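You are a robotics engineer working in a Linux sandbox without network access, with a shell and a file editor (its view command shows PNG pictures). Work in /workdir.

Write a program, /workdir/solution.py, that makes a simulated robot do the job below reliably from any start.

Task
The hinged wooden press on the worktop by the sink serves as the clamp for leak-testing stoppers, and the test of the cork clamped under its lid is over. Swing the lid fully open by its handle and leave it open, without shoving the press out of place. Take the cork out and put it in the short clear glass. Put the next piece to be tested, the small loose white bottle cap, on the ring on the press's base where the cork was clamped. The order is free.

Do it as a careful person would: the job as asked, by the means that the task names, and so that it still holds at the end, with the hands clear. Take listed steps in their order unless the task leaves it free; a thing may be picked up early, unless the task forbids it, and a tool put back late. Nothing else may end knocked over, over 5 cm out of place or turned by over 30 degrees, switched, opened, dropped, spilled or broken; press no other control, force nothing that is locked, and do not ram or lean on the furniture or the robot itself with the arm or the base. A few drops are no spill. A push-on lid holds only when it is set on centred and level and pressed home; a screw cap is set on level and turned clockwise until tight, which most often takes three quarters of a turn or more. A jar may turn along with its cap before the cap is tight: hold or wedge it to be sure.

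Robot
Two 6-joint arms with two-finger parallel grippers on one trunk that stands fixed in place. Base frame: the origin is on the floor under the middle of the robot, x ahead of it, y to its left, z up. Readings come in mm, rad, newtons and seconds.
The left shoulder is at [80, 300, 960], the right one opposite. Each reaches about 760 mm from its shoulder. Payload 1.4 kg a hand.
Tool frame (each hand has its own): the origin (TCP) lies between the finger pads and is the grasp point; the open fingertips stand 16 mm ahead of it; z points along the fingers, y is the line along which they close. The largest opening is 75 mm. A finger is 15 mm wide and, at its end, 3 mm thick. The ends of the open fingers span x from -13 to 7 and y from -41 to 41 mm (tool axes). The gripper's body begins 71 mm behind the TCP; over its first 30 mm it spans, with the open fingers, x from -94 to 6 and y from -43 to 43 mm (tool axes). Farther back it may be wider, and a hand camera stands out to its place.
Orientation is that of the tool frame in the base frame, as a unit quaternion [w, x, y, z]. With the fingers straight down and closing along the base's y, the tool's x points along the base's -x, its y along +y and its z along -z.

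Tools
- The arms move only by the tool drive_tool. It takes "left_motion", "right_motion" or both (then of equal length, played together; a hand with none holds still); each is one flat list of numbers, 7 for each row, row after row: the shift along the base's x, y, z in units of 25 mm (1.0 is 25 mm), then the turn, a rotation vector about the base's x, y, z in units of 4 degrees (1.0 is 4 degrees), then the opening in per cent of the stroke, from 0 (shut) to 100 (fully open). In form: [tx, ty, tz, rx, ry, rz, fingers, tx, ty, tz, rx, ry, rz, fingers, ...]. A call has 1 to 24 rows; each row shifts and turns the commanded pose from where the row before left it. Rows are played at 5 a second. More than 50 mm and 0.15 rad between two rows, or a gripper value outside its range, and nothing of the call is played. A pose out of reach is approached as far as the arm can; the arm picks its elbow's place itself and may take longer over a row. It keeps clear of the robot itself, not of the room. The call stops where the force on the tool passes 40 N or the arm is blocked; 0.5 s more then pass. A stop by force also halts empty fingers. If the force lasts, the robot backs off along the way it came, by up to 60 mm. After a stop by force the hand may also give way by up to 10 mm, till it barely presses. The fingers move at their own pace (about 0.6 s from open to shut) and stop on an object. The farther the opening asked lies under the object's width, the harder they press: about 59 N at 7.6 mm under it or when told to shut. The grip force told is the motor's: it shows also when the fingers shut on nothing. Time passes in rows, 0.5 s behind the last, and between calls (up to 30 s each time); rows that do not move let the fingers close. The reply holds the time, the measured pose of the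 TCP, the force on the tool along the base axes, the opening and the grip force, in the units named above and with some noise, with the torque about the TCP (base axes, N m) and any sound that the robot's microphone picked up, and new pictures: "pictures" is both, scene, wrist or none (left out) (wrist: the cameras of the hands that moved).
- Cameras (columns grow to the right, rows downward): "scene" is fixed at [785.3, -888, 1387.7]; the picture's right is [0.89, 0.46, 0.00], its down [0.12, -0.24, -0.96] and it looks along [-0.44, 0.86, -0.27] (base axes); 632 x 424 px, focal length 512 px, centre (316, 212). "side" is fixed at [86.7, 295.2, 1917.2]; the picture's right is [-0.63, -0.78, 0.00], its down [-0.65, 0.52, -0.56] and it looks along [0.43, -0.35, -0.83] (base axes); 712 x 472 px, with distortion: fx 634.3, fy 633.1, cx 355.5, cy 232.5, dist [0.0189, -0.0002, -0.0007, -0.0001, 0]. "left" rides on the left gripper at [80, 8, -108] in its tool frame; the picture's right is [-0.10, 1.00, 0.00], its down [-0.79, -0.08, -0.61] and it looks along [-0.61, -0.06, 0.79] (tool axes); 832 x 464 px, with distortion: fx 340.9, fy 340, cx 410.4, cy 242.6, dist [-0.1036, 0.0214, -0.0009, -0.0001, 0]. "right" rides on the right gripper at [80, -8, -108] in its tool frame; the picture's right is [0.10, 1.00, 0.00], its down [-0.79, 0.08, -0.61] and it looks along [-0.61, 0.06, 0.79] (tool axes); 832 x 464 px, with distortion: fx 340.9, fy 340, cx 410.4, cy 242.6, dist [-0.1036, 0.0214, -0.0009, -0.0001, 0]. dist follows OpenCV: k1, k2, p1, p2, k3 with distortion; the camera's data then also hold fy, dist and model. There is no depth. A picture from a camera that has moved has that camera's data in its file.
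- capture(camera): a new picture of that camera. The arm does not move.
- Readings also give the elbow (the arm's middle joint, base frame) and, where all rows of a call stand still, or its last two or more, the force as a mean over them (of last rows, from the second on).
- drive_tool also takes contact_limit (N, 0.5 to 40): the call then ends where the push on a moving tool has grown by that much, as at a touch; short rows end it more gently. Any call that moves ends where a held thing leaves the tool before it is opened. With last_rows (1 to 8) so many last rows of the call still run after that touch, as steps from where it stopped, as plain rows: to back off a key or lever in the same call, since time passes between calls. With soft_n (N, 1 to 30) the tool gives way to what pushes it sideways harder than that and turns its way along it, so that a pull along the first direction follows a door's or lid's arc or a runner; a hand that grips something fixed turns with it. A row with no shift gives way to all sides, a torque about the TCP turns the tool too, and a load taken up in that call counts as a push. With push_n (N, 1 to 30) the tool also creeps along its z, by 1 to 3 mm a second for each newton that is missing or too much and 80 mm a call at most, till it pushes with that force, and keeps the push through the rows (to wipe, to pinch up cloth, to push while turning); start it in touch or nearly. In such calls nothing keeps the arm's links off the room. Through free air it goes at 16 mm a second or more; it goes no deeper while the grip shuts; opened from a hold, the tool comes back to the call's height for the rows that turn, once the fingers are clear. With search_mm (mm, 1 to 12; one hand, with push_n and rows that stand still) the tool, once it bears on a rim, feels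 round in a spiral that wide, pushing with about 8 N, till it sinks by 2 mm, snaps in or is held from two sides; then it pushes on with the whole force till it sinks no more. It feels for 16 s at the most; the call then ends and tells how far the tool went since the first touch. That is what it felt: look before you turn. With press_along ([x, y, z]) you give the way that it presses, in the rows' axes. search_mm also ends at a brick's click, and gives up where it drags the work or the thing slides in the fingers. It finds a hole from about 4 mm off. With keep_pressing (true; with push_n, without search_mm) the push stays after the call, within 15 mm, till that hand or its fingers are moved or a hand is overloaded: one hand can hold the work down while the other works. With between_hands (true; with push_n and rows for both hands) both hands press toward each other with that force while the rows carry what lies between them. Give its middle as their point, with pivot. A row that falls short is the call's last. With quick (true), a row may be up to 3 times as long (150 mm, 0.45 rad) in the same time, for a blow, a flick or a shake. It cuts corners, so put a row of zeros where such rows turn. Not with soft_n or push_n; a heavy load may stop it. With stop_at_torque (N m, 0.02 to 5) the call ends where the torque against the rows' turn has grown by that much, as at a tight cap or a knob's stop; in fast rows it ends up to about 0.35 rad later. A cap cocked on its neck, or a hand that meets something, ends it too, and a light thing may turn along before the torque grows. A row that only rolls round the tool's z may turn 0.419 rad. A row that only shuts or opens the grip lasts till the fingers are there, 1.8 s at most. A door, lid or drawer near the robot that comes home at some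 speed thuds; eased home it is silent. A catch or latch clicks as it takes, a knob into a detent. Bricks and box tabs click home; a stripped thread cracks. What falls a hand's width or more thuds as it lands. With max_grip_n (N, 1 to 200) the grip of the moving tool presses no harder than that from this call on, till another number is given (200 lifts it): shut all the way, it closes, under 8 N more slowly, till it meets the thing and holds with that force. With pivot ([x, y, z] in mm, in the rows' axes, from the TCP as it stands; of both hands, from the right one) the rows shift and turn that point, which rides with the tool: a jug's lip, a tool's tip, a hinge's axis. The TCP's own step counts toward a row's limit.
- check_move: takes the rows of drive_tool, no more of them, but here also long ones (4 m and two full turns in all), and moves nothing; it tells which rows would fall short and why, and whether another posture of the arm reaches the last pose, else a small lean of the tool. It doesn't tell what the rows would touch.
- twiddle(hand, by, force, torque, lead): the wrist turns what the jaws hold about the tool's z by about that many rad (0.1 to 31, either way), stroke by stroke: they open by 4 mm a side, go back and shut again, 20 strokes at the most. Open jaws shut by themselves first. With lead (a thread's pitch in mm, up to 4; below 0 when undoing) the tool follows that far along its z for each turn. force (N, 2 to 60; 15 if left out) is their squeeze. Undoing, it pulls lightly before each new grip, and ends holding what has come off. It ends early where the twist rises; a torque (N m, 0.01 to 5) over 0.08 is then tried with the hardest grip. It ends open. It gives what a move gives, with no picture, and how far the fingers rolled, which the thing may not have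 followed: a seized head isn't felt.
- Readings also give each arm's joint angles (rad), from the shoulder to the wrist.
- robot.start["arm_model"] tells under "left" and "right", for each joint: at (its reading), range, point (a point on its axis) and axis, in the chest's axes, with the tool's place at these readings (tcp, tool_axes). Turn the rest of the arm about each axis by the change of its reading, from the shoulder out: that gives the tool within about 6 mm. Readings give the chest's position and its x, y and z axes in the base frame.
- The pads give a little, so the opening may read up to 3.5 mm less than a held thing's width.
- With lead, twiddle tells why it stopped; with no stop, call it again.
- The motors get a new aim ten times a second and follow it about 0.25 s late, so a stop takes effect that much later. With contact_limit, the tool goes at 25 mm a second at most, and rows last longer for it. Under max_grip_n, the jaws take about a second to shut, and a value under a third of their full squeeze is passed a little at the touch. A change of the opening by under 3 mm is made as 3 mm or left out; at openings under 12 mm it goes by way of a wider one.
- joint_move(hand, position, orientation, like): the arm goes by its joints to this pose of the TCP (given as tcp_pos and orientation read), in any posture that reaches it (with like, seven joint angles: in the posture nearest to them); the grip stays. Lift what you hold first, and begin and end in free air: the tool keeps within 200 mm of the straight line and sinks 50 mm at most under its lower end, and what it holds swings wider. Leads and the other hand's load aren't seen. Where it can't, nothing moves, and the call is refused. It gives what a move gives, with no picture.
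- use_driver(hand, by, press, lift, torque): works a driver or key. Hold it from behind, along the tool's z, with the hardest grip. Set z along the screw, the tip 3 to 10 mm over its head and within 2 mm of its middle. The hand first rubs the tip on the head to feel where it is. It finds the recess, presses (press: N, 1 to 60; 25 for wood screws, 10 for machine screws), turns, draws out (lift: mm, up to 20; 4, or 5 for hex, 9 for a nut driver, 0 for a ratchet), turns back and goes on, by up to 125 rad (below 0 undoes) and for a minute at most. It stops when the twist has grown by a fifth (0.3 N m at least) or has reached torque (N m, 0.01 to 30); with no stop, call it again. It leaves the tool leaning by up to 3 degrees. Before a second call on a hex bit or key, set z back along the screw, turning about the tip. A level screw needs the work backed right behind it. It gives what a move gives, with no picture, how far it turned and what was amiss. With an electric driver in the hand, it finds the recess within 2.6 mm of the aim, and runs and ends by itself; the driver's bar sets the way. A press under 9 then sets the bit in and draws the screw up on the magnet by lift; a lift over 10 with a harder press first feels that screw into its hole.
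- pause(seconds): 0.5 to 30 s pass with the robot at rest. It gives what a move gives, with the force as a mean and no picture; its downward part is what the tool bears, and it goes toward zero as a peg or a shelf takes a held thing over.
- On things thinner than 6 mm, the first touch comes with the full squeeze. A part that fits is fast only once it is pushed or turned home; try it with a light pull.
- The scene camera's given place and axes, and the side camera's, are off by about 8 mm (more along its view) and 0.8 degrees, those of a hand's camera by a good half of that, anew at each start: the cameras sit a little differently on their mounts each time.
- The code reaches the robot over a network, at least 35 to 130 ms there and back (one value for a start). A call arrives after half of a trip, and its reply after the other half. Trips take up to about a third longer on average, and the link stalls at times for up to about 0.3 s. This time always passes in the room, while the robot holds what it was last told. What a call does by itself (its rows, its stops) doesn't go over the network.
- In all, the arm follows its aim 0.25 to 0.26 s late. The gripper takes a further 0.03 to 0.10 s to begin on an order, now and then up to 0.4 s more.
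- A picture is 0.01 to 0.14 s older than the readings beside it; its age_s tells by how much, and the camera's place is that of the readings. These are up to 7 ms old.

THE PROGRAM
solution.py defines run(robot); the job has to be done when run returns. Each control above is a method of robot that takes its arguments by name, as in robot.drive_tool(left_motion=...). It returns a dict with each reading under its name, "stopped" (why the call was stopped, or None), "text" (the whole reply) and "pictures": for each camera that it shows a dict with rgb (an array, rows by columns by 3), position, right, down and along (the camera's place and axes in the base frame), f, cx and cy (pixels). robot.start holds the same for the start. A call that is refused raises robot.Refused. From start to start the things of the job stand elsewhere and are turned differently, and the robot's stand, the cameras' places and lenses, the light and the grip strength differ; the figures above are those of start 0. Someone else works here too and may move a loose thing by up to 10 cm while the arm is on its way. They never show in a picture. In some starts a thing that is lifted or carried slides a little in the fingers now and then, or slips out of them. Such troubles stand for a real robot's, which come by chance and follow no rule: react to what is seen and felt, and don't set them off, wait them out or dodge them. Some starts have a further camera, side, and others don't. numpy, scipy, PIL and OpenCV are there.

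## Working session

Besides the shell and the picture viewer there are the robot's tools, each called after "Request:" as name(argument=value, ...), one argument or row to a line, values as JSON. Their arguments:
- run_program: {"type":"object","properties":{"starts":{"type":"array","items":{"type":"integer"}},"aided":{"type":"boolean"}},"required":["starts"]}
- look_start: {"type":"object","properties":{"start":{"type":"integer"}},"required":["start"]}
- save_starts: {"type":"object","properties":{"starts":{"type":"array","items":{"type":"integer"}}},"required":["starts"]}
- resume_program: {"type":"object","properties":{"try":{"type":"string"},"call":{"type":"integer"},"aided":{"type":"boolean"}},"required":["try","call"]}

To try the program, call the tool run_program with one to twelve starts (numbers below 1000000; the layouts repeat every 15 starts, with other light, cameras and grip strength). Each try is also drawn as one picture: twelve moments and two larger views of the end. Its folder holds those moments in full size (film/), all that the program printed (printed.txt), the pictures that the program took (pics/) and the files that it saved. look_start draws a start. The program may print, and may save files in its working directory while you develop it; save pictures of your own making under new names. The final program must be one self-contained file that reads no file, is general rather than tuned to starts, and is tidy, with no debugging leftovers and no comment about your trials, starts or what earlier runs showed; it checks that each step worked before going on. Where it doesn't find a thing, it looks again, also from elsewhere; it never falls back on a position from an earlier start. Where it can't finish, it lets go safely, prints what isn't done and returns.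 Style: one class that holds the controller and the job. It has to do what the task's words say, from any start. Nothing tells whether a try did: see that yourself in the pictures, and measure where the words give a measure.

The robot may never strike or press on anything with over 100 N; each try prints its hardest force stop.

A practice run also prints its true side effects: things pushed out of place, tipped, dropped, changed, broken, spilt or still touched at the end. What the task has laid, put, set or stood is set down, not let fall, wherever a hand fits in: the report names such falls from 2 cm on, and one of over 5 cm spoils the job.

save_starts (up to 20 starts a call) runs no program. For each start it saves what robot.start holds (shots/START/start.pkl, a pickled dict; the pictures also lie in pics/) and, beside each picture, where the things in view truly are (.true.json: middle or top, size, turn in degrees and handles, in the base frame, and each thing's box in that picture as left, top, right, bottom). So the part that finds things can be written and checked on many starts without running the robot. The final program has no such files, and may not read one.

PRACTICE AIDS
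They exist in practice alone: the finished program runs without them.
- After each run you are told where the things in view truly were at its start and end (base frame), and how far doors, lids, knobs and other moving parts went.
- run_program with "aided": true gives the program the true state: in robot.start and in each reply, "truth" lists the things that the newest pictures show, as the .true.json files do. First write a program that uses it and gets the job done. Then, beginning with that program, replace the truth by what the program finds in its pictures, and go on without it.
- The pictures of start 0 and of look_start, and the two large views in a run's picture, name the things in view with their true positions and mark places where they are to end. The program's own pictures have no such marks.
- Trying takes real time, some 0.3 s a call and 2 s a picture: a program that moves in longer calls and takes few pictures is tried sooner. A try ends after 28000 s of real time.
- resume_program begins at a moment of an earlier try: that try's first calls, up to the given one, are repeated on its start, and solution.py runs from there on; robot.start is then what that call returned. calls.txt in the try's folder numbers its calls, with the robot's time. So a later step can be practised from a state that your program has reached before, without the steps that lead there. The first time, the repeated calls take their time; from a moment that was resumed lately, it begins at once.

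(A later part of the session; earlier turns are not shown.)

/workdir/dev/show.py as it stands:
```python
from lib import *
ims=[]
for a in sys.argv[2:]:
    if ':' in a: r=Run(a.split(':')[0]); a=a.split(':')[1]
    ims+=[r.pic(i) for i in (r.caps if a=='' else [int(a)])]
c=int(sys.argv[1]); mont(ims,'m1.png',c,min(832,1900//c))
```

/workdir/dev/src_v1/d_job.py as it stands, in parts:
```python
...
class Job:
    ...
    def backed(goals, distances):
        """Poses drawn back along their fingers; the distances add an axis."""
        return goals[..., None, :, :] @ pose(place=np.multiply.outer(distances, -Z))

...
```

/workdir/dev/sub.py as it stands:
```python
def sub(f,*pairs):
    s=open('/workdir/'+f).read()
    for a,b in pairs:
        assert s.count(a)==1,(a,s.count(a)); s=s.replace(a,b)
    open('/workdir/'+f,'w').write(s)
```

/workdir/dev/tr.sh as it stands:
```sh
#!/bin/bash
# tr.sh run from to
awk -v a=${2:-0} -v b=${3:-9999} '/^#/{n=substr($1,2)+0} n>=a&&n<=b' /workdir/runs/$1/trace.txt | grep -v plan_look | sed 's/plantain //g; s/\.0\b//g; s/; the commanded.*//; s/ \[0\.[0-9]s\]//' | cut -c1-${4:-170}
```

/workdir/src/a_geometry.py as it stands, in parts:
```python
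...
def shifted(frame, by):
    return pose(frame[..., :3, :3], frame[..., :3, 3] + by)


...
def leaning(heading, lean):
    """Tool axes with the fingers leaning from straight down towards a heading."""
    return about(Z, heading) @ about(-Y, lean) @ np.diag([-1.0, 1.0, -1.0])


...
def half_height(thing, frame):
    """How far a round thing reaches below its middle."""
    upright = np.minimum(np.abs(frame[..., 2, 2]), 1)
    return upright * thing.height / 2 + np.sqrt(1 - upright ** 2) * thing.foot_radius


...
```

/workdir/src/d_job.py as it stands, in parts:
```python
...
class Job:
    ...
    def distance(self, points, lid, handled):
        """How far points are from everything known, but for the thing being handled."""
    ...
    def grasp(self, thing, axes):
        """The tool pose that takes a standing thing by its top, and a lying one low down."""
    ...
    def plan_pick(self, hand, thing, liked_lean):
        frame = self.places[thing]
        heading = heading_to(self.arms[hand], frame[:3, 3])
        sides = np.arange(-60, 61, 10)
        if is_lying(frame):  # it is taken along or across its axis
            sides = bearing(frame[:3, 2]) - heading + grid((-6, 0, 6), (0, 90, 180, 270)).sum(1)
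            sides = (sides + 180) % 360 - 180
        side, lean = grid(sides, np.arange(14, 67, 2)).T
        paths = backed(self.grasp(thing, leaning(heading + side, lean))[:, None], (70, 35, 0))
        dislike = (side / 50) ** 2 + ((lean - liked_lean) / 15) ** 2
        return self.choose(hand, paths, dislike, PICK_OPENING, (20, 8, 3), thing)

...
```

```bash
cd /workdir/dev; python3 - <<'EOF'
from sub import sub
sub('src/d_job.py',
('''        paths = backed(self.grasp(thing, leaning(heading + side, lean))[:, None], (70, 35, 0))
''','''        sunk = half_height(thing, frame) - self.distance(frame[:3, 3], self.lid, thing)
        grasps = shifted(self.grasp(thing, leaning(heading + side, lean)), Z * max(sunk, 0))
        paths = backed(grasps[:, None], (70, 35, 0))
'''))
EOF
./build.sh wrap drop; ./tr.sh 018_start54 12 50 200
```

```text
#12 capture left 
    sight_press press #12 score 0.59 seen 0.44 at [671.6  52.3 919.9] up 1 yaw -149.9 lid 14.5 offs [ 0.   1.5 -1.5  1.   1.6  3.9]
#13 t26.7 left rows 3 pos [493.2, -58, 1029.3] F [-5.1, 3.4, 0.5] open 46 0.1   err [-1.1 -0.1 -2.5] err [-1.1 -0.1 -2.5]
#14 t28.9 left rows 1 pos [494.7, -58.5, 1033.5] F [-4.2, 2.9, 0.2] open 25.1 5.2  
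#15 t29.7 left rows 1 pos [494.7, -58.5, 1033.5] F [-3, 1.7, 0.1] open 25.1 4.3  
#16 t33.5 left rows 16 pos [590.2, 0.5, 1164.3] F [-4.9, 1.7, -1.9] open 20.5 7.4  
#17 t37.2 left rows 16 pos [736.9, 86.9, 1182.1] F [-6.8, 1.6, -2.7] open 32.9 7.6  
#18 t39.2 left rows 1 pos [737, 87.4, 1182.5] F [-0.3, -0.6, -0.8] open 70.3 0.5  ["row 1 (row 1: the arm can't take that pose from this posture; short by 0 mm and 0.07 rad)"]
#19 t42.2 left rows 12 pos [687.4, 111.2, 1153.7] F [6.3, -2.4, 1.1] open 70.3 0   err [  4.5  -0.5 -12.5]
#20 t46.2 left rows 16 pos [495.7, 66.5, 1074.5] F [5.4, -2.3, 2.5] open 75 0.1  
#21 capture left {'press lid': ([720, 81, 1050], 112)}
    sight_press press #21 score 0.75 seen 0.70 at [673.   50.6 919.6] up 1 yaw -149.8 lid 112 offs [-0.1  1.4 -1.5  1.   1.3  3.8] [1.1s]
#22 t50.4 left rows 11 pos [284.6, 240.9, 1103.8] F [1.4, -2, 2.7] open 75 0.1  
#23 capture left 
    sight_press press #23 score 0.69 seen 0.71 at [673.6  54.7 918.8] up 1 yaw -149.8 lid 112 offs [-0.1  1.5 -1.7  1.2  1.4  3.9]
    sight glass #23 score 0.81 seen 1.00 at [357.2 215.  958.1] up 1 yaw 162.8
    plan_into_glass left cost 3.92 goal [357.2 215.  978.6] lean 21 head -16
    plan_pick left cost 0.31 goal [583.5   9.3 979.4] lean 46 head -29
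    plan_into_glass right cost 5.78 goal [360.2 220.2 990.6] lean 53 head 60 [1.3s]
    plan_pick right cost 0.04 goal [583.2  -0.8 978.8] lean 50 head 30
#24 t56.9 left rows 14 pos [550.7, 41.8, 1031.6] F [-6.9, 3.1, -2.7] open 60 0.1  
#25 capture left 
    sight_press press #25 score 0.69 seen 0.65 at [667.9  46.6 917.4] up 1 yaw -149.8 lid 112 offs [-0.1  1.2 -1.5  1.3  1.3  3.9]
    sight cork #25 score 0.83 seen 1.00 at [593.6   4.  960.9] up 1 yaw -0
#26 t58.6 left rows 3 pos [567.6, 23.8, 1012.2] F [-4.8, 3.4, -1.5] open 60 0.1   err [ 4.1 -1.9 -1.3]
#27 capture left 
    sight_press press #27 score 0.65 seen 0.62 at [671.8  51.4 918.4] up 1 yaw -149.7 lid 112 offs [-0.1  1.1 -1.4  1.4  1.2  3.9]
    sight cork #27 score 0.90 seen 1.00 at [594.6   3.1 960.8] up 1 yaw 0.1
#28 t60.7 left rows 3 pos [582.3, 16.2, 988.6] F [-8.1, 4.7, -2.1] open 60 0.1   err [ 0.5  0.4 -5.9]
#29 capture left 
    sight cork #29 score 0.76 seen 1.00 at [595.2   3.9 961.4] up 1 yaw -0.1
#30 t61.9 left rows 2 pos [597, 10.8, 983.3] F [-8.4, 4.6, -3.8] open 60 0.1  
#31 t62.7 left rows 1 pos [595.1, 10.6, 982] F [1.6, -0.8, 1.2] open 60 0   err [ 1.3  0.4 -0.8]
#32 capture left 
    sight cork #32 score 0.76 seen 1.00 at [593.7   4.4 961.9] up 1 yaw -0.1
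#33 t63.7 left rows 1 pos [590.8, 12.8, 975.5] F [7.1, -3.1, 1.9] open 60 0  
#34 t64.5 left rows 1 pos [593.9, 10.7, 975.8] F [0.7, 0.3, -0.7] open 60 0  
#35 t65.2 left rows 1 pos [593.9, 12.2, 977.1] F [2.4, -1, -0.7] open 60 0.1   err [ 1.6  1.4 -6.2]
#36 t68.9 left rows 1 pos [592.9, 11.7, 983.1] F [5.3, -2.3, 0.5] open 21.3 16.4  
#37 t70.2 left rows 1 pos [593.1, 12.3, 982.9] F [-1.8, 1.3, -0.4] open 21.3 16.2  
#38 t72.2 left rows 7 pos [549.9, 36.8, 1021] F [9.7, -5.5, 3.4] open 21.3 16.3   err [ 1.6 -0.2 -9.5]
    plan_into_glass left cost 3.75 goal [354.3 215.9 976.6] lean 17 head -16
#39 t77.2 left rows 17 pos [359.3, 220.2, 1044.1] F [3.4, -2.8, 2] open 21.3 15.9  
#40 capture left {'bottle cork': ([357, 222, 1028], 29)}
    sight_hold cork #40 score 0.93 seen 0.65 at [ 353.   217.9 1026.9] up 0.9 yaw 16.3 in tool [ 3.9 -0.1 17.5] axis [-7.3  0.1 -6.8]
    sight glass #40 score 0.76 seen 0.92 at [358.5 218.7 957.7] up 1 yaw 162.8
#41 t78.4 left rows 2 pos [360.6, 222.3, 1030.7] F [3.2, -1.4, 3.6] open 21.3 16.6   err [-2.3  0.8 -3.8]
#42 capture left {'bottle cork': ([358, 224, 1014], 29)}
    sight_hold cork #42 score 0.84 seen 0.66 at [ 354.1  220.1 1013. ] up 0.9 yaw 16.8 in tool [ 3.8 -0.1 17.7] axis [-7.3  0.1 -6.8]
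    sight glass #42 score 0.72 seen 0.83 at [358.7 218.8 957.5] up 1 yaw 162.8
#43 t80.1 left rows 4 pos [364, 221.8, 993.2] F [2.8, -1.4, 1.6] open 21.3 16.3   err [ 1.1  0.1 -7. ]
#44 capture left {'bottle cork': ([362, 223, 977], 29)}
    sight_hold cork #44 score 0.74 seen 0.65 at [354.4 220.7 979. ] up 0.9 yaw 16.5 in tool [ 6.8  0.2 13.8] axis [-7.4  0.3 -6.7]
    sight glass #44 score 0.77 seen 0.71 at [359.1 218.6 957.8] up 1 yaw 162.8
#45 t81.3 left rows 2 pos [363, 221.7, 979.3] F [2.6, -0.9, 1.1] open 21.3 16.2   err [-0.2  0.2 -6.2]
#46 t82.7 left rows 1 pos [362.6, 220.9, 969.5] F [5.8, -2.5, 3.7] open 21.3 15.8  
#47 t83.5 left rows 1 pos [361.2, 222.3, 969] F [-2.2, 0.8, -1.5] open 21.3 16.5  
#48 t84.3 left rows 1 pos [363.3, 221.7, 972.4] F [-3.1, 0, -2.5] open 21.3 16.3   err [ 0.1  0.2 -3.1]
#49 t85.5 left rows 1 pos [364.6, 221.1, 974.5] F [1.1, -0.1, 0] open 25.3 0  
#50 t86.5 left rows 1 pos [364.6, 221, 974.6] F [0.9, -0.1, 0.1] open 21.3 0.1  
```

Request:
run_program(
  starts=[62,63,64,65,66,67,68,72],
  aided=true,
)

```text
start 62: the program ran to its end; ended at 291 s after 124 calls; force stops 0; side effects: none; picture: runs/019_start62/film.png
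truly, at the start (base frame, mm): plantain press lid middle [591.0, 6.0, 994.0], turned to 14.5 degrees (shut 0.0, open 112.0); bottle cork middle [597.0, 10.0, 963.0], turned -90.0 degrees; rum glass middle [531.0, 257.0, 958.0], turned -16.0 degrees; lid middle [520.0, -250.0, 928.0], turned -90.0 degrees; ring on the plantain press top [597.0, 10.0, 948.0], turned 120.0 degrees; cutlery cupboard left drawer middle [519.0, 230.0, 765.0], slid to 0.0 (shut 0.0, open 420.0); plantain press middle [562.0, -11.0, 948.0], turned -60.0 degrees
truly, at the end (base frame, mm): plantain press lid middle [720.0, 81.0, 1050.0], turned to 112.0 degrees (shut 0.0, open 112.0); bottle cork middle [543.0, 257.0, 940.0], turned 1.0 degrees; rum glass middle [531.0, 257.0, 958.0], turned -16.0 degrees; lid middle [601.0, 10.0, 956.0], turned -63.0 degrees; ring on the plantain press top [597.0, 10.0, 948.0], turned 120.0 degrees; plantain press middle [562.0, -10.0, 948.0], turned -60.0 degrees; cutlery cupboard left drawer middle [519.0, 230.0, 765.0], slid to 0.0 (shut 0.0, open 420.0); cutlery cupboard right drawer middle [519.0, -214.0, 765.0], slid to 0.0 (shut 0.0, open 420.0)
truly, parts that move: plantain press lid turns from 0 (shut) to 112 (open) degrees: 14.5 at the start, 14.5 to 112 on the way, 112 at the end; cutlery cupboard left drawer slides from 0 (shut) to 420 (open) mm: 0 at the start, 0 to 0 on the way, 0 at the end; cutlery cupboard right drawer slides from 0 (shut) to 420 (open) mm: 0 at the start, 0 to 0 on the way, 0 at the end; spray bottle trigger turns from 0 (shut) to 20 (open) degrees: -0 at the start, -0 to -0 on the way, -0 at the end
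DROP cork [553.8, 79.0, 1029.1]
Setback: the cork slipped out of the fingers
DROP cap [562.2, -26.3, 997.1]
Setback: the cap slipped out of the fingers
Done.
mount [88. 92.] time 290.7 calls 125

start 63: the program ran to its end; ended at 1157 s after 256 calls; force stops 0; side effects: none; picture: runs/019_start63/film.png
truly, at the start (base frame, mm): plantain press lid middle [591.0, 6.0, 994.0], turned to 14.5 degrees (shut 0.0, open 112.0); bottle cork middle [597.0, 10.0, 963.0], turned -90.0 degrees; rum glass middle [379.0, 270.0, 958.0], turned -54.0 degrees; lid middle [520.0, -250.0, 928.0], turned -90.0 degrees; ring on the plantain press top [597.0, 10.0, 948.0], turned 120.0 degrees; cutlery cupboard left drawer middle [519.0, 230.0, 765.0], slid to 0.0 (shut 0.0, open 420.0); plantain press middle [562.0, -11.0, 948.0], turned -60.0 degrees
truly, at the end (base frame, mm): plantain press lid middle [720.0, 81.0, 1050.0], turned to 112.0 degrees (shut 0.0, open 112.0); bottle cork middle [402.0, 229.0, 931.0], turned -159.0 degrees; rum glass middle [379.0, 270.0, 958.0], turned -54.0 degrees; lid middle [597.0, 10.0, 956.0], turned -67.0 degrees; ring on the plantain press top [597.0, 10.0, 948.0], turned 120.0 degrees; plantain press middle [562.0, -10.0, 948.0], turned -60.0 degrees; cutlery cupboard left drawer middle [519.0, 230.0, 765.0], slid to 0.0 (shut 0.0, open 420.0)
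truly, parts that move: plantain press lid turns from 0 (shut) to 112 (open) degrees: 14.5 at the start, 14.5 to 112 on the way, 112 at the end; cutlery cupboard left drawer slides from 0 (shut) to 420 (open) mm: 0 at the start, 0 to 0 on the way, 0 at the end; cutlery cupboard right drawer slides from 0 (shut) to 420 (open) mm: 0 at the start, 0 to 0 on the way, 0 at the end; spray bottle trigger turns from 0 (shut) to 20 (open) degrees: -0 at the start, -0 to -0 on the way, -0 at the end
DROP cork [379.2, 266.3, 1047.8]
Setback: the cork slipped out of the fingers
Setback: the cork is not where it was
Setback: the cork is not where it was
Setback: the fingers missed the cork
Setback: the cork is not where it was
Setback: no hand can take the cork
Setback: the cork is not where it was
DROP cap [519.8, -179.6, 1005.0]
Setback: the cap slipped out of the fingers
Not done: the cork is not in the glass
mount [85. 93.] time 1157.4 calls 257

start 64: the program ran to its end; ended at 216 s after 122 calls; force stops 0; side effects: none; picture: runs/019_start64/film.png
truly, at the start (base frame, mm): plantain press lid middle [591.0, 6.0, 994.0], turned to 14.5 degrees (shut 0.0, open 112.0); bottle cork middle [597.0, 10.0, 963.0], turned -90.0 degrees; rum glass middle [427.0, 268.0, 958.0], turned -54.0 degrees; lid middle [520.0, -250.0, 928.0], turned -90.0 degrees; ring on the plantain press top [597.0, 10.0, 948.0], turned 120.0 degrees; cutlery cupboard left drawer middle [519.0, 230.0, 765.0], slid to 0.0 (shut 0.0, open 420.0); plantain press middle [562.0, -11.0, 948.0], turned -60.0 degrees
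truly, at the end (base frame, mm): plantain press lid middle [720.0, 81.0, 1050.0], turned to 112.0 degrees (shut 0.0, open 112.0); rum glass middle [427.0, 268.0, 958.0], turned -54.0 degrees; lid middle [598.0, 10.0, 956.0], turned -66.0 degrees; ring on the plantain press top [597.0, 10.0, 948.0], turned 120.0 degrees; plantain press middle [562.0, -11.0, 948.0], turned -60.0 degrees; cutlery cupboard right drawer middle [519.0, -214.0, 765.0], slid to 0.0 (shut 0.0, open 420.0); cutlery cupboard left drawer middle [519.0, 230.0, 765.0], slid to 0.0 (shut 0.0, open 420.0)
truly, parts that move: plantain press lid turns from 0 (shut) to 112 (open) degrees: 14.5 at the start, 14.5 to 112 on the way, 112 at the end; cutlery cupboard left drawer slides from 0 (shut) to 420 (open) mm: 0 at the start, 0 to 0 on the way, 0 at the end; cutlery cupboard right drawer slides from 0 (shut) to 420 (open) mm: 0 at the start, 0 to 0 on the way, 0 at the end; spray bottle trigger turns from 0 (shut) to 20 (open) degrees: -0 at the start, -0 to -0 on the way, -0 at the end
DROP cork [537.8, 76.9, 1014.7]
Setback: the cork slipped out of the fingers
Setback: the cork stands elsewhere
DROP cap [541.0, -118.2, 1013.5]
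Setback: the cap slipped out of the fingers
Done.
mount [91. 94.] time 216.3 calls 123

start 65: the program ran to its end; ended at 950 s after 203 calls; force stops 0; side effects: none; picture: runs/019_start65/film.png
truly, at the start (base frame, mm): plantain press lid middle [591.0, 6.0, 994.0], turned to 14.5 degrees (shut 0.0, open 112.0); bottle cork middle [597.0, 10.0, 963.0], turned -90.0 degrees; rum glass middle [491.0, 206.0, 958.0], turned -81.0 degrees; lid middle [520.0, -250.0, 928.0], turned -90.0 degrees; ring on the plantain press top [597.0, 10.0, 948.0], turned 120.0 degrees; cutlery cupboard left drawer middle [519.0, 230.0, 765.0], slid to 0.0 (shut 0.0, open 420.0); plantain press middle [562.0, -11.0, 948.0], turned -60.0 degrees
truly, at the end (base frame, mm): plantain press lid middle [720.0, 81.0, 1050.0], turned to 112.0 degrees (shut 0.0, open 112.0); bottle cork middle [537.0, 63.0, 931.0], turned -169.0 degrees; rum glass middle [491.0, 206.0, 958.0], turned -81.0 degrees; lid middle [598.0, 9.0, 956.0], turned -62.0 degrees; ring on the plantain press top [597.0, 10.0, 948.0], turned 120.0 degrees; plantain press middle [562.0, -10.0, 948.0], turned -60.0 degrees; cutlery cupboard left drawer middle [519.0, 230.0, 765.0], slid to 0.0 (shut 0.0, open 420.0)
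truly, parts that move: plantain press lid turns from 0 (shut) to 112 (open) degrees: 14.5 at the start, 14.5 to 112 on the way, 112 at the end; cutlery cupboard left drawer slides from 0 (shut) to 420 (open) mm: 0 at the start, 0 to 0 on the way, 0 at the end; cutlery cupboard right drawer slides from 0 (shut) to 420 (open) mm: 0 at the start, 0 to 0 on the way, 0 at the end; spray bottle trigger turns from 0 (shut) to 20 (open) degrees: -0 at the start, -0 to -0 on the way, -0 at the end
DROP cork [543.0, 91.1, 1025.1]
Setback: the cork slipped out of the fingers
Setback: no hand can take the cork
Setback: no hand can take the cork
Setback: the cork is not where it was
Setback: no hand can take the cork
Setback: the cork is not where it was
Setback: no hand can take the cork
DROP cap [551.4, -16.1, 1010.5]
Setback: the cap slipped out of the fingers
Not done: the cork is not in the glass
mount [86. 92.] time 949.8 calls 204

start 66: the program ran to its end; ended at 220 s after 116 calls; force stops 0; side effects: none; picture: runs/019_start66/film.png
truly, at the start (base frame, mm): plantain press lid middle [591.0, 6.0, 994.0], turned to 14.5 degrees (shut 0.0, open 112.0); bottle cork middle [597.0, 10.0, 963.0], turned -90.0 degrees; rum glass middle [423.0, 195.0, 958.0], turned 72.0 degrees; lid middle [520.0, -250.0, 928.0], turned -90.0 degrees; ring on the plantain press top [597.0, 10.0, 948.0], turned 120.0 degrees; cutlery cupboard left drawer middle [519.0, 230.0, 765.0], slid to 0.0 (shut 0.0, open 420.0); plantain press middle [562.0, -11.0, 948.0], turned -60.0 degrees
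truly, at the end (base frame, mm): plantain press lid middle [720.0, 81.0, 1050.0], turned to 112.0 degrees (shut 0.0, open 112.0); rum glass middle [423.0, 195.0, 958.0], turned 72.0 degrees; lid middle [595.0, 12.0, 956.0], turned -63.0 degrees; ring on the plantain press top [597.0, 10.0, 948.0], turned 120.0 degrees; plantain press middle [562.0, -11.0, 948.0], turned -60.0 degrees; cutlery cupboard left drawer middle [519.0, 230.0, 765.0], slid to 0.0 (shut 0.0, open 420.0)
truly, parts that move: plantain press lid turns from 0 (shut) to 112 (open) degrees: 14.5 at the start, 14.5 to 112 on the way, 112 at the end; cutlery cupboard left drawer slides from 0 (shut) to 420 (open) mm: 0 at the start, 0 to 0 on the way, 0 at the end; cutlery cupboard right drawer slides from 0 (shut) to 420 (open) mm: 0 at the start, 0 to 0 on the way, 0 at the end; spray bottle trigger turns from 0 (shut) to 20 (open) degrees: -0 at the start, -0 to -0 on the way, -0 at the end
Setback: the cork stands elsewhere
DROP cork [480.2, 99.7, 1036.6]
Setback: the cork slipped out of the fingers
DROP cap [553.8, -12.8, 1001.8]
Setback: the cap slipped out of the fingers
Done.
mount [83. 92.] time 219.7 calls 117

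start 67: the program ran to its end; ended at 321 s after 106 calls; force stops 0; side effects: none; picture: runs/019_start67/film.png
truly, at the start (base frame, mm): plantain press lid middle [591.0, 6.0, 994.0], turned to 14.5 degrees (shut 0.0, open 112.0); bottle cork middle [597.0, 10.0, 963.0], turned -90.0 degrees; rum glass middle [492.0, 214.0, 958.0], turned 38.0 degrees; lid middle [520.0, -250.0, 928.0], turned -90.0 degrees; ring on the plantain press top [597.0, 10.0, 948.0], turned 120.0 degrees; cutlery cupboard left drawer middle [519.0, 230.0, 765.0], slid to 0.0 (shut 0.0, open 420.0); plantain press middle [562.0, -11.0, 948.0], turned -60.0 degrees
truly, at the end (base frame, mm): plantain press lid middle [720.0, 81.0, 1050.0], turned to 112.0 degrees (shut 0.0, open 112.0); rum glass middle [492.0, 214.0, 958.0], turned 38.0 degrees; lid middle [598.0, 10.0, 956.0], turned -68.0 degrees; ring on the plantain press top [597.0, 10.0, 948.0], turned 120.0 degrees; plantain press middle [562.0, -11.0, 948.0], turned -60.0 degrees; cutlery cupboard right drawer middle [519.0, -214.0, 765.0], slid to 0.0 (shut 0.0, open 420.0); cutlery cupboard left drawer middle [519.0, 230.0, 765.0], slid to 0.0 (shut 0.0, open 420.0)
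truly, parts that move: plantain press lid turns from 0 (shut) to 112 (open) degrees: 14.5 at the start, 14.5 to 112 on the way, 112 at the end; cutlery cupboard left drawer slides from 0 (shut) to 420 (open) mm: 0 at the start, 0 to 0 on the way, 0 at the end; cutlery cupboard right drawer slides from 0 (shut) to 420 (open) mm: 0 at the start, 0 to 0 on the way, 0 at the end; spray bottle trigger turns from 0 (shut) to 20 (open) degrees: -0 at the start, -0 to -0 on the way, -0 at the end
DROP cork [493.3, 208.0, 1058.9]
Setback: the cork slipped out of the fingers
DROP cap [497.4, -218.0, 995.8]
Setback: the cap slipped out of the fingers
Done.
mount [88. 91.] time 321.2 calls 107

start 68: the program ran to its end; ended at 532 s after 216 calls; force stops 0; side effects: rum glass tipped; rum glass was pushed out of place; picture: runs/019_start68/film.png
truly, at the start (base frame, mm): plantain press lid middle [591.0, 6.0, 994.0], turned to 14.5 degrees (shut 0.0, open 112.0); bottle cork middle [597.0, 10.0, 963.0], turned -90.0 degrees; rum glass middle [441.0, 268.0, 958.0], turned -97.0 degrees; lid middle [520.0, -250.0, 928.0], turned -90.0 degrees; ring on the plantain press top [597.0, 10.0, 948.0], turned 120.0 degrees; cutlery cupboard left drawer middle [519.0, 230.0, 765.0], slid to 0.0 (shut 0.0, open 420.0); plantain press middle [562.0, -11.0, 948.0], turned -60.0 degrees
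truly, at the end (base frame, mm): plantain press lid middle [720.0, 81.0, 1050.0], turned to 112.0 degrees (shut 0.0, open 112.0); bottle cork middle [434.0, -259.0, 931.0], turned -173.0 degrees; rum glass middle [464.0, 120.0, 954.0], turned -149.0 degrees; lid middle [595.0, 11.0, 956.0], turned -64.0 degrees; ring on the plantain press top [597.0, 10.0, 948.0], turned 120.0 degrees; plantain press middle [562.0, -10.0, 948.0], turned -60.0 degrees; cutlery cupboard left drawer middle [519.0, 230.0, 765.0], slid to 0.0 (shut 0.0, open 420.0)
truly, parts that move: plantain press lid turns from 0 (shut) to 112 (open) degrees: 14.5 at the start, 14.5 to 112 on the way, 112 at the end; cutlery cupboard left drawer slides from 0 (shut) to 420 (open) mm: 0 at the start, 0 to 0 on the way, 0 at the end; cutlery cupboard right drawer slides from 0 (shut) to 420 (open) mm: 0 at the start, 0 to 0 on the way, 0 at the end; spray bottle trigger turns from 0 (shut) to 20 (open) degrees: -0 at the start, -0 to -0 on the way, -0 at the end
DROP cork [460.9, 235.2, 1055.1]
Setback: the cork slipped out of the fingers
Setback: the glass is not where it was
Setback: no hand can look there
Setback: the cork slipped out of the fingers
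Setback: the cork is not where it was
Setback: the press is not where it was
Setback: no hand can reach into the glass
DROP cap [557.3, -19.7, 1003.7]
Setback: the cap slipped out of the fingers
Not done: the cork is not in the glass
mount [80. 94.] time 531.6 calls 217

start 72: the program ran to its end; ended at 205 s after 94 calls; force stops 0; side effects: none; picture: runs/019_start72/film.png
truly, at the start (base frame, mm): plantain press lid middle [591.0, 56.0, 994.0], turned to 14.5 degrees (shut 0.0, open 112.0); bottle cork middle [597.0, 60.0, 963.0], turned -90.0 degrees; rum glass middle [387.0, 273.0, 958.0], turned 32.0 degrees; lid middle [520.0, -200.0, 928.0], turned -90.0 degrees; ring on the plantain press top [597.0, 60.0, 948.0], turned 120.0 degrees; cutlery cupboard left drawer middle [519.0, 280.0, 765.0], slid to 0.0 (shut 0.0, open 420.0); plantain press middle [562.0, 39.0, 948.0], turned -60.0 degrees
truly, at the end (base frame, mm): plantain press lid middle [720.0, 131.0, 1050.0], turned to 112.0 degrees (shut 0.0, open 112.0); rum glass middle [387.0, 273.0, 958.0], turned 32.0 degrees; lid middle [596.0, 61.0, 956.0], turned -64.0 degrees; ring on the plantain press top [597.0, 60.0, 948.0], turned 120.0 degrees; plantain press middle [562.0, 40.0, 948.0], turned -60.0 degrees; cutlery cupboard left drawer middle [519.0, 280.0, 765.0], slid to 0.0 (shut 0.0, open 420.0); cutlery cupboard right drawer middle [519.0, -164.0, 765.0], slid to 0.0 (shut 0.0, open 420.0)
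truly, parts that move: plantain press lid turns from 0 (shut) to 112 (open) degrees: 14.5 at the start, 14.5 to 112 on the way, 112 at the end; cutlery cupboard left drawer slides from 0 (shut) to 420 (open) mm: 0 at the start, 0 to 0 on the way, 0 at the end; cutlery cupboard right drawer slides from 0 (shut) to 420 (open) mm: 0 at the start, 0 to 0 on the way, 0 at the end; spray bottle trigger turns from 0 (shut) to 20 (open) degrees: -0 at the start, -0 to -0 on the way, -0 at the end
Setback: the cork stands elsewhere
DROP cork [380.4, 271.7, 1056.0]
Setback: the cork slipped out of the fingers
DROP cap [552.3, 17.5, 1007.0]
Setback: the cap slipped out of the fingers
Done.
mount [85. 94.] time 205.3 calls 95
```

```bash
cd /workdir/dev; ./tr.sh 019_start68 30 80 210 | grep -v "plan_"
```

```text
#30 capture left 
    sight cork #30 score 0.93 seen 1.00 at [593.6  22.4 961.1] up 1 yaw 0.7
#31 t63.4 left rows 2 pos [590.7, 5.1, 1000.2] F [-11.7, 5.9, -4.3] open 59.4 0   err [ 0.6 -0.2  1.2]
#32 capture left 
    sight cork #32 score 0.86 seen 1.00 at [593.6  24.1 961.8] up 1 yaw 0.8 err [ 0.6 -1.8  0.4]
#33 t67.1 left rows 1 pos [590.8, 3.9, 997.9] F [-0.7, 1.2, -0.5] open 21.3 16.3  
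#34 t68 left rows 1 pos [591.7, 4.5, 998.4] F [9, -4.9, 3.9] open 21.3 16  
#35 t70 left rows 7 pos [547.8, 27.3, 1044.8] F [6.3, -3.2, 2.5] open 21.3 16.3   err [-0.1  0.5 -3.4]
#36 t74 left rows 12 pos [463.4, 234.2, 1055.2] F [8.6, -1.1, 4.4] open 41.4 0  
#37 t77 left rows 1 pos [460.9, 235.2, 1055.1] F [1.5, -0.2, 0.1] open 0 0  
#39 t80.6 left rows 6 pos [349.2, 266.8, 1119.8] F [1.9, -0.3, 2.3] open 74.5 0.1  
#40 capture left {'bottle cork': ([461, 219, 935], 0)}
    sight_press press #40 score 0.82 seen 0.61 at [674.3  72.  919.1] up 1 yaw -149.5 lid 112 offs [ 0.4  0.2  1.5  3.4  1.2 -2.6]
    sight glass #40 score 0.84 seen 1.00 at [433.1 280.2 956. ] up 1 yaw 175.2
    cork_in_glass False
#41 t82.6 left rows 3 pos [392.7, 248.7, 1090.5] F [-3.3, 1.1, -2] open 74.5 0.1  
#42 capture left 
    sight_press press #42 score 0.83 seen 0.50 at [671.5  65.9 918.4] up 1 yaw -149.6 lid 112 offs [ 0.3  0.3  1.3  3.4  1.2 -2.6]
    scan True cork #42 score 0.64 seen 1.00 at [403.6  -2.3 953.9] up 0 yaw -156.5 [0.64, 0.62, 0.58, 0.54] [16.0s]
#43 t100.5 left rows 2 pos [384.3, 241.8, 1091.6] F [-3.3, 1.6, -3.6] open 74.5 0.1  
#44 capture left 
    sight_press press #44 score 0.84 seen 0.42 at [670.9  68.4 918.6] up 1 yaw -149.7 lid 112 offs [ 0.3  0.2  1.3  3.4  1.3 -2.5]
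    scan True cork #44 score 0.64 seen 1.00 at [450.6 230.  933.4] up 1 yaw 165.5 [0.64, 0.63, 0.63, 0.6] [15.8s]
#45 t119.1 left rows 7 pos [387.5, 394.2, 1091.6] F [-3.4, -0.9, -3.2] open 74.5 0.2  
#46 capture left 
    sight_press press #46 score 0.78 seen 0.66 at [666.1  72.6 918.5] up 1 yaw -149.6 lid 112 offs [ 0.2  0.2  1.2  3.5  1.2 -2.6]
    scan True cork none [] [14.0s]
#47 t136.3 left rows 9 pos [529.2, 248.1, 1079.9] F [-1.3, 1, -0.2] open 74.5 0.1  
#48 capture left 
    sight_press press #48 score 0.80 seen 0.57 at [673.2  63.6 919.1] up 1 yaw -149.6 lid 112 offs [ 0.3  0.2  1.3  3.6  1.1 -2.6]
    scan True cork #48 score 0.56 seen 1.00 at [652.1  49.6 960.7] up 0 yaw -66.5 [0.56] [13.5s]
#49 t152.9 left rows 9 pos [373.4, 94.4, 1086.3] F [2.4, -1.1, 1.4] open 74.5 0.2  
#50 capture left 
    sight_press press #50 score 0.73 seen 0.55 at [670.6  65.5 919.9] up 1 yaw -149.6 lid 112 offs [ 0.3  0.2  1.3  3.6  1.2 -2.6]
    scan True cork #50 score 0.86 seen 1.00 at [451.9 229.6 934.8] up 1 yaw -165.8 [0.86, 0.64, 0.64, 0.61] [12.7s]
#51 t170.8 left rows 8 pos [417.8, 216.5, 1030.4] F [-0.3, -1.3, 3.1] open 60.2 0.1  
#52 capture left 
    sight_press press #52 score 0.77 seen 0.45 at [672.2  72.6 918.7] up 1 yaw -149.6 lid 112 offs [ 0.3  0.2  1.2  3.6  1.2 -2.6]
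    sight cork #52 score 0.78 seen 1.00 at [451.8 230.1 933.2] up 1 yaw -164.7
#53 t172.6 left rows 3 pos [432.8, 219.5, 1002.4] F [-7, 0.2, -2.1] open 60.2 0.1   err [-0.7  0.1 -2.3]
#54 capture left 
    sight_press press none lid 112 offs [ 0.3  0.2  1.2  3.6  1.2 -2.6]
    sight cork #54 score 0.81 seen 1.00 at [450.5 231.3 932.9] up 1 yaw -164.4
#55 t174.4 left rows 3 pos [444.1, 218.4, 981.2] F [-1.6, 0, 3.5] open 60.2 0.3   err [-1.8  0.2  0.1]
#56 capture left {'rum glass': ([442, 268, 958], 1)}
    scan False cork #56 score 0.70 seen 1.00 at [450.4 230.9 932.8] up 1 yaw 167.5 [0.7]
    sight cork #56 score 0.71 seen 1.00 at [451.3 230.8 932.3] up 1 yaw -164.3
#57 t176.2 left rows 2 pos [455.6, 216.5, 963.6] F [-4.6, 0.2, 0.2] open 60.2 0.1   err [-0.5  0.4 -1.2]
#58 capture left {'bottle cork': ([462, 217, 935], 0), 'rum glass': ([454, 260, 958], 0)}
    scan False cork #58 score 0.58 seen 1.00 at [452.2 228.4 932.2] up 1 yaw 165.3 [0.58]
    sight cork #58 score 0.64 seen 1.00 at [454.  227.6 931.3] up 1 yaw -163.5
#59 t177.9 left rows 1 pos [456.3, 214.9, 960.4] F [-6.7, 1.8, -2.2] open 60.2 0  
#60 t178.7 left rows 1 pos [458.5, 213.2, 964.6] F [-5.2, 1, -4.7] open 60.2 0.1   err [-0.2  0.4  0.8]
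#61 t186.3 left rows 1 pos [459.6, 211.5, 965.9] F [-0.6, 2.2, 0] open 29.1 16.1  
#62 t187.7 left rows 1 pos [459.9, 212, 966.3] F [3.6, -0.5, 1.5] open 29.1 16.8  
#63 t189.8 left rows 7 pos [418.9, 219.6, 1022.2] F [4.5, -0.4, -2.2] open 29.1 16.3   err [-4.9  1.2 -3.9]
#64 t193.6 left rows 7 pos [443.2, 266.7, 1057.8] F [0.4, 0.4, -0.6] open 28.8 16.4  
#65 capture left {'bottle cork': ([443, 263, 1031], 11), 'rum glass': ([440, 304, 1056], 11)}
    sight_hold cork #65 score 0.87 seen 0.80 at [ 436.6  275.2 1028.4] up 1 yaw -156 in tool [ 1.9 -3.3 18.7] axis [-5.1 -0.6 -8.6]
    scan False glass none []
    sight glass none
#66 t195.2 left rows 1 pos [441.3, 266.7, 1057.4] F [1.5, -0.8, -0.8] open 28.8 15.9   err [-1.9 -0.  -1.9]
#67 t196.9 left rows 5 pos [384.2, 269.7, 1090] F [3, 0.2, -0.7] open 28.8 15.6  
#68 capture left {'bottle cork': ([384, 268, 1063], 12), 'rum glass': ([381, 309, 1088], 12)}
    sight_press press #68 score 0.75 seen 0.64 at [671.6  67.3 919.5] up 1 yaw -149.7 lid 112 offs [ 0.3  0.2  1.2  3.6  1.2 -2.6]
    scan False glass #68 score 0.62 seen 1.00 at [518.1  83.7 957.8] up 1 yaw 140.7 [0.62]
#69 t199 left rows 2 pos [379.7, 241.1, 1089.2] F [-0.8, 1.6, -3.4] open 28.8 16.4  
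#70 capture left {'bottle cork': ([380, 242, 1062], 12), 'rum glass': ([380, 282, 1088], 12)}
    sight_press press #70 score 0.82 seen 0.46 at [671.2  67.2 919.7] up 1 yaw -149.7 lid 112 offs [ 0.2  0.2  1.2  3.6  1.2 -2.6]
    scan False glass none []
#71 t202.7 left rows 10 pos [386.1, 392.6, 1088.1] F [2.1, 0.1, -0.3] open 28.6 15.9  
#72 capture left {'bottle cork': ([389, 384, 1062], 12), 'rum glass': ([371, 420, 1087], 12)}
    sight_press press #72 score 0.77 seen 0.66 at [667.   72.4 919.5] up 1 yaw -149.6 lid 112 offs [ 0.2  0.2  1.2  3.7  1.1 -2.6]
    scan False glass #72 score 0.49 seen 1.00 at [655.  263.7 957.3] up 1 yaw 165.1 [0.49, 0.46]
#73 t207.2 left rows 13 pos [527.7, 248.2, 1070.4] F [0.8, 0.5, 1.5] open 28.6 15.9  
#74 capture left {'bottle cork': ([535, 245, 1039], 6), 'rum glass': ([526, 286, 1063], 7)}
    sight_press press #74 score 0.82 seen 0.61 at [673.5  63.7 920.1] up 1 yaw -149.6 lid 112 offs [ 0.3  0.2  1.2  3.8  1.1 -2.6]
    scan False glass #74 score 0.44 seen 1.00 at [689.2 -49.  957. ] up 1 yaw 132.2 [0.44, 0.43, 0.42]
#75 t212.3 left rows 14 pos [368.7, 93.7, 1082.9] F [7.2, -3.7, 4.3] open 28.3 15.6  
#76 capture left {'bottle cork': ([374, 100, 1052], 8), 'rum glass': ([386, 139, 1078], 9)}
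    sight_press press none lid 112 offs [ 0.3  0.2  1.2  3.8  1.1 -2.6]
    scan False glass #76 score 0.51 seen 1.00 at [682.1 202.  958.1] up 1 yaw -178.5 [0.51, 0.45]
#77 t218.9 left rows 22 pos [532.5, 388.3, 1070.5] F [-7.6, -2.7, -7] open 28.3 16.8  
#78 capture left {'bottle cork': ([543, 380, 1040], 6), 'rum glass': ([520, 416, 1063], 7)}
    sight_press press #78 score 0.67 seen 0.40 at [669.7  74.4 919.4] up 1 yaw -149.6 lid 112 offs [ 0.3  0.2  1.2  3.8  1.1 -2.5]
    scan False glass #78 score 0.43 seen 1.00 at [655.2 272.7 957.9] up 1 yaw 158.7 [0.43]
#79 t224.4 left rows 18 pos [520, 107.2, 1057.4] F [5.3, -1.9, -0.9] open 27.2 16.2  
#80 capture left {'bottle cork': ([532, 107, 1023], 9), 'rum glass': ([531, 150, 1045], 12)}
    sight_press press #80 score 0.59 seen 0.68 at [672.8  61.8 921.4] up 1 yaw -149.6 lid 112 offs [ 0.2  0.2  1.2  3.8  1.1 -2.5]
    scan False glass #80 score 0.45 seen 0.96 at [680.7 -89.9 958. ] up 1 yaw 136.7 [0.45]
```

```bash
cd /workdir/dev; ./tr.sh 019_start63 36 200 150 | grep -v "sight_press\|plan_into" | grep -v "rows" | head -90
```

```text
#40 capture left {'bottle cork': ([402, 229, 931], 93)}
    sight glass #40 score 0.81 seen 1.00 at [365.8 284.6 957.4] up 1 yaw 175.2
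    cork_in_glass False
#42 capture left 
    scan True cork #42 score 0.73 seen 1.00 at [404.8 -10.7 933. ] up 0 yaw -149.9 [0.73, 0.71, 0.65, 0.64] [13.7s]
    plan_pick left cost 2.45 goal [398.6  -2.2 946.6] lean 50 head -54
    plan_pick right cost inf goal [409.2  -8.7 948.9] lean 14 head -156
#44 capture left 
    scan False cork none []
    sight cork #44 score 0.60 seen 1.00 at [407.  -10.8 934. ] up 0 yaw -152.3
#46 capture left 
    scan False cork none []
    sight cork #46 score 0.61 seen 1.00 at [407.7 -11.9 933.7] up 0 yaw -152.3
#48 capture left 
    scan False cork none []
    sight cork none
#51 capture left 
    sight glass #51 score 0.82 seen 1.00 at [365.  283.9 956.8] up 1 yaw 175.2
    cork_in_glass False [1.1s]
#53 capture left 
    scan True cork #53 score 0.71 seen 1.00 at [398.5  -4.1 954.7] up 0 yaw -150 [0.71, 0.7, 0.68, 0.65] [14.8s]
#55 capture left 
    scan True cork #55 score 0.63 seen 1.00 at [403.7  -1.6 953.8] up 0 yaw 25.3 [0.63, 0.58, 0.54] [15.0s]
#57 capture left 
    scan True cork none [] [13.6s]
#59 capture left 
    scan True cork #59 score 0.63 seen 1.00 at [668.2  15.2 964.5] up 1 yaw 154.6 [0.63, 0.62, 0.59, 0.59] [12.2s]
#61 capture left 
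    scan True cork #61 score 0.59 seen 1.00 at [678.1  14.8 961.9] up 0 yaw 44.4 [0.59, 0.55] [12.7s]
#63 capture left 
    scan True cork #63 score 0.61 seen 0.83 at [634.3 132.8 933.5] up 0 yaw 48.3 [0.61, 0.6] [7.6s]
#65 capture left 
    scan True cork #65 score 0.58 seen 1.00 at [766.8 -44.5 931.9] up 0 yaw -124.2 [0.58] [12.4s]
#67 capture left 
    scan True cork #67 score 0.62 seen 1.00 at [663.8  15.2 965.6] up 1 yaw 167.9 [0.62, 0.61, 0.6, 0.57] [12.1s]
#69 capture left 
    scan True cork none [] [12.1s]
#72 capture right 
    scan True cork #72 score 0.63 seen 1.00 at [603.7  64.8 965.9] up 0 yaw -109.3 [0.63, 0.62, 0.61, 0.58] [13.3s]
#74 capture right 
    scan True cork #74 score 0.74 seen 1.00 at [661.9   7.6 961.6] up 0 yaw 134.4 [0.74, 0.74, 0.69, 0.63] [12.5s]
    plan_pick left cost inf goal [664.9   3.8 970. ] lean 14 head 128
    plan_pick right cost 2.91 goal [653.8  -0.4 965.9] lean 60 head 44
    plan_pick left cost inf goal [664.9   3.8 970. ] lean 14 head 128
    plan_pick right cost 2.91 goal [653.8  -0.4 965.9] lean 60 head 44
#76 capture right 
    scan False cork none []
    sight cork none
#80 capture left 
    sight glass #80 score 0.81 seen 1.00 at [365.5 284.3 956.9] up 1 yaw 175.2
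    cork_in_glass False [1.0s]
#82 capture left 
    scan True cork #82 score 0.67 seen 1.00 at [391.    7.3 936.8] up 0 yaw -150.3 [0.67, 0.66, 0.63, 0.6] [12.1s]
#84 capture left 
    scan True cork #84 score 0.56 seen 1.00 at [407.8 -12.5 933. ] up 0 yaw -155.2 [0.56, 0.56, 0.51] [12.6s]
#86 capture left 
    scan True cork none [] [12.7s]
#88 capture left 
    scan True cork #88 score 0.55 seen 1.00 at [622.3 124.6 931.7] up 0 yaw -105.1 [0.55, 0.54, 0.53, 0.51] [13.0s]
#90 capture left 
    scan True cork #90 score 0.44 seen 1.00 at [677.7  16.4 960.9] up 0 yaw 56 [0.44] [12.9s]
#92 capture left 
    scan True cork none [] [7.0s]
#94 capture left 
    scan True cork #94 score 0.56 seen 1.00 at [621.7 126.1 933.3] up 0 yaw -109.3 [0.56, 0.53, 0.52] [11.9s]
#96 capture left 
    scan True cork #96 score 0.57 seen 1.00 at [615.5  95.3 960.8] up 0 yaw 129.4 [0.57, 0.56, 0.54, 0.54] [11.4s]
#98 capture left 
    scan True cork #98 score 0.52 seen 1.00 at [618.   94.9 962.3] up 0 yaw 130.1 [0.52] [12.2s]
#101 capture right 
    scan True cork #101 score 0.58 seen 1.00 at [592.1  68.7 962. ] up 0 yaw -41 [0.58, 0.58, 0.56, 0.55] [13.6s]
#103 capture right 
    scan True cork #103 score 0.61 seen 1.00 at [664.7  10.2 960.6] up 0 yaw 134.5 [0.61, 0.6, 0.59, 0.58] [14.2s]
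#105 capture right 
    scan True cork none [] [8.1s]
#107 capture right 
    scan True cork none [] [8.3s]
    plan_pick left cost 0.07 goal [385.6  14.8 944.1] lean 40 head -54
    plan_pick right cost inf goal [395.5   9.3 945.2] lean 14 head -156
#110 capture left 
    scan False cork none []
    sight cork #110 score 0.66 seen 1.00 at [399.5   2.3 941.3] up 0 yaw -150.5
#112 capture left 
    sight cork #112 score 0.73 seen 1.00 at [400.7   2.2 941.5] up 0 yaw -153
#114 capture left 
    scan False cork none []
    sight cork #114 score 0.64 seen 1.00 at [401.9   1.4 939.5] up 0 yaw -154
#116 capture left 
    scan False cork none []
    sight cork #116 score 0.70 seen 1.00 at [401.2   4.  939.1] up 0 yaw -155
```

```bash
cd /workdir/dev; ./tr.sh 019_start65 34 200 150 | grep -v "sight_press\|plan_into" | grep -v "rows" | head -50
```

```text
#40 capture left {'bottle cork': ([537, 63, 931], 93)}
    sight glass #40 score 0.81 seen 1.00 at [481.8 207.8 954.4] up 1 yaw 164.2
    cork_in_glass False
#42 capture left 
    scan True cork #42 score 0.85 seen 1.00 at [525.9  65.8 931.3] up 0 yaw 120.5 [0.85, 0.84, 0.84, 0.84] [15.6s]
    plan_pick left cost inf goal [527.9  61.3 940.4] lean 14 head 115
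    plan_pick right cost inf goal [527.9  61.3 940.4] lean 14 head 115
    plan_pick left cost inf goal [527.9  61.3 940.4] lean 14 head 115
    plan_pick right cost inf goal [527.9  61.3 940.4] lean 14 head 115
#44 capture left 
    sight glass #44 score 0.82 seen 1.00 at [482.5 207.6 954.7] up 1 yaw 164.2
    cork_in_glass False
#46 capture left 
    scan True cork #46 score 0.77 seen 1.00 at [526.1  66.  931.6] up 0 yaw 120.2 [0.77, 0.77, 0.77, 0.77] [15.1s]
    plan_pick left cost inf goal [528.1  61.6 940.4] lean 14 head 114
    plan_pick right cost inf goal [528.1  61.6 940.4] lean 14 head 114
    plan_pick left cost inf goal [528.1  61.6 940.4] lean 14 head 114
    plan_pick right cost inf goal [528.1  61.6 940.4] lean 14 head 114
#48 capture left 
    sight glass #48 score 0.79 seen 1.00 at [482.2 207.8 955.1] up 1 yaw 164.2
    cork_in_glass False
#50 capture left 
    scan True cork #50 score 0.65 seen 1.00 at [526.6  65.3 931.6] up 0 yaw 120.5 [0.65, 0.64, 0.64, 0.63] [13.7s]
#52 capture left 
    scan True cork #52 score 0.64 seen 1.00 at [526.2  66.4 932.4] up 0 yaw 120.8 [0.64, 0.64, 0.63, 0.63] [13.2s]
#54 capture left 
    scan True cork #54 score 0.64 seen 0.90 at [627.3  57.7 963.1] up 0 yaw -68.9 [0.64, 0.61, 0.6, 0.6] [12.5s]
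#56 capture left 
    scan True cork #56 score 0.66 seen 1.00 at [525.1  68.8 932.2] up 0 yaw 119.7 [0.66, 0.65, 0.64, 0.59] [12.5s]
#58 capture left 
    scan True cork #58 score 0.66 seen 1.00 at [523.2  66.3 931.7] up 0 yaw 120.1 [0.66, 0.66, 0.65, 0.64] [13.3s]
#60 capture left 
    scan True cork #60 score 0.52 seen 1.00 at [617.7  83.7 963.3] up 0 yaw 95.1 [0.52, 0.52] [12.1s]
#62 capture left 
    scan True cork #62 score 0.62 seen 1.00 at [615.2  81.5 961.3] up 0 yaw 129.7 [0.62, 0.57, 0.56, 0.56] [11.7s]
#64 capture left 
    scan True cork none [] [7.4s]
#66 capture left 
    scan True cork #66 score 0.56 seen 1.00 at [628.4  58.8 961.3] up 0 yaw -66.7 [0.56, 0.54] [12.1s]
#69 capture right 
    scan True cork #69 score 0.70 seen 1.00 at [664.5  -9.8 961.5] up 0 yaw 132.2 [0.7, 0.7, 0.67, 0.63] [12.9s]
#71 capture right 
    scan True cork #71 score 0.67 seen 1.00 at [599.8  72.4 961.5] up 0 yaw -42.7 [0.67, 0.67, 0.66, 0.61] [13.4s]
#73 capture right 
    scan True cork none [] [7.6s]
#75 capture right 
    scan True cork #75 score 0.55 seen 1.00 at [611.5 -43.6 963.2] up 0 yaw -50.5 [0.55, 0.53, 0.53, 0.52] [12.9s]
    plan_pick left cost inf goal [667.3 -13.7 970.9] lean 14 head 126
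    plan_pick right cost 2.59 goal [656.2 -17.3 967.2] lean 58 head 42
    plan_pick left cost inf goal [667.3 -13.7 970.9] lean 14 head 126
```

```bash
cd /workdir/dev; python3 show.py 2 019_start63:40 42 53 74 019_start65:42 69
```

```text
(no output)
```

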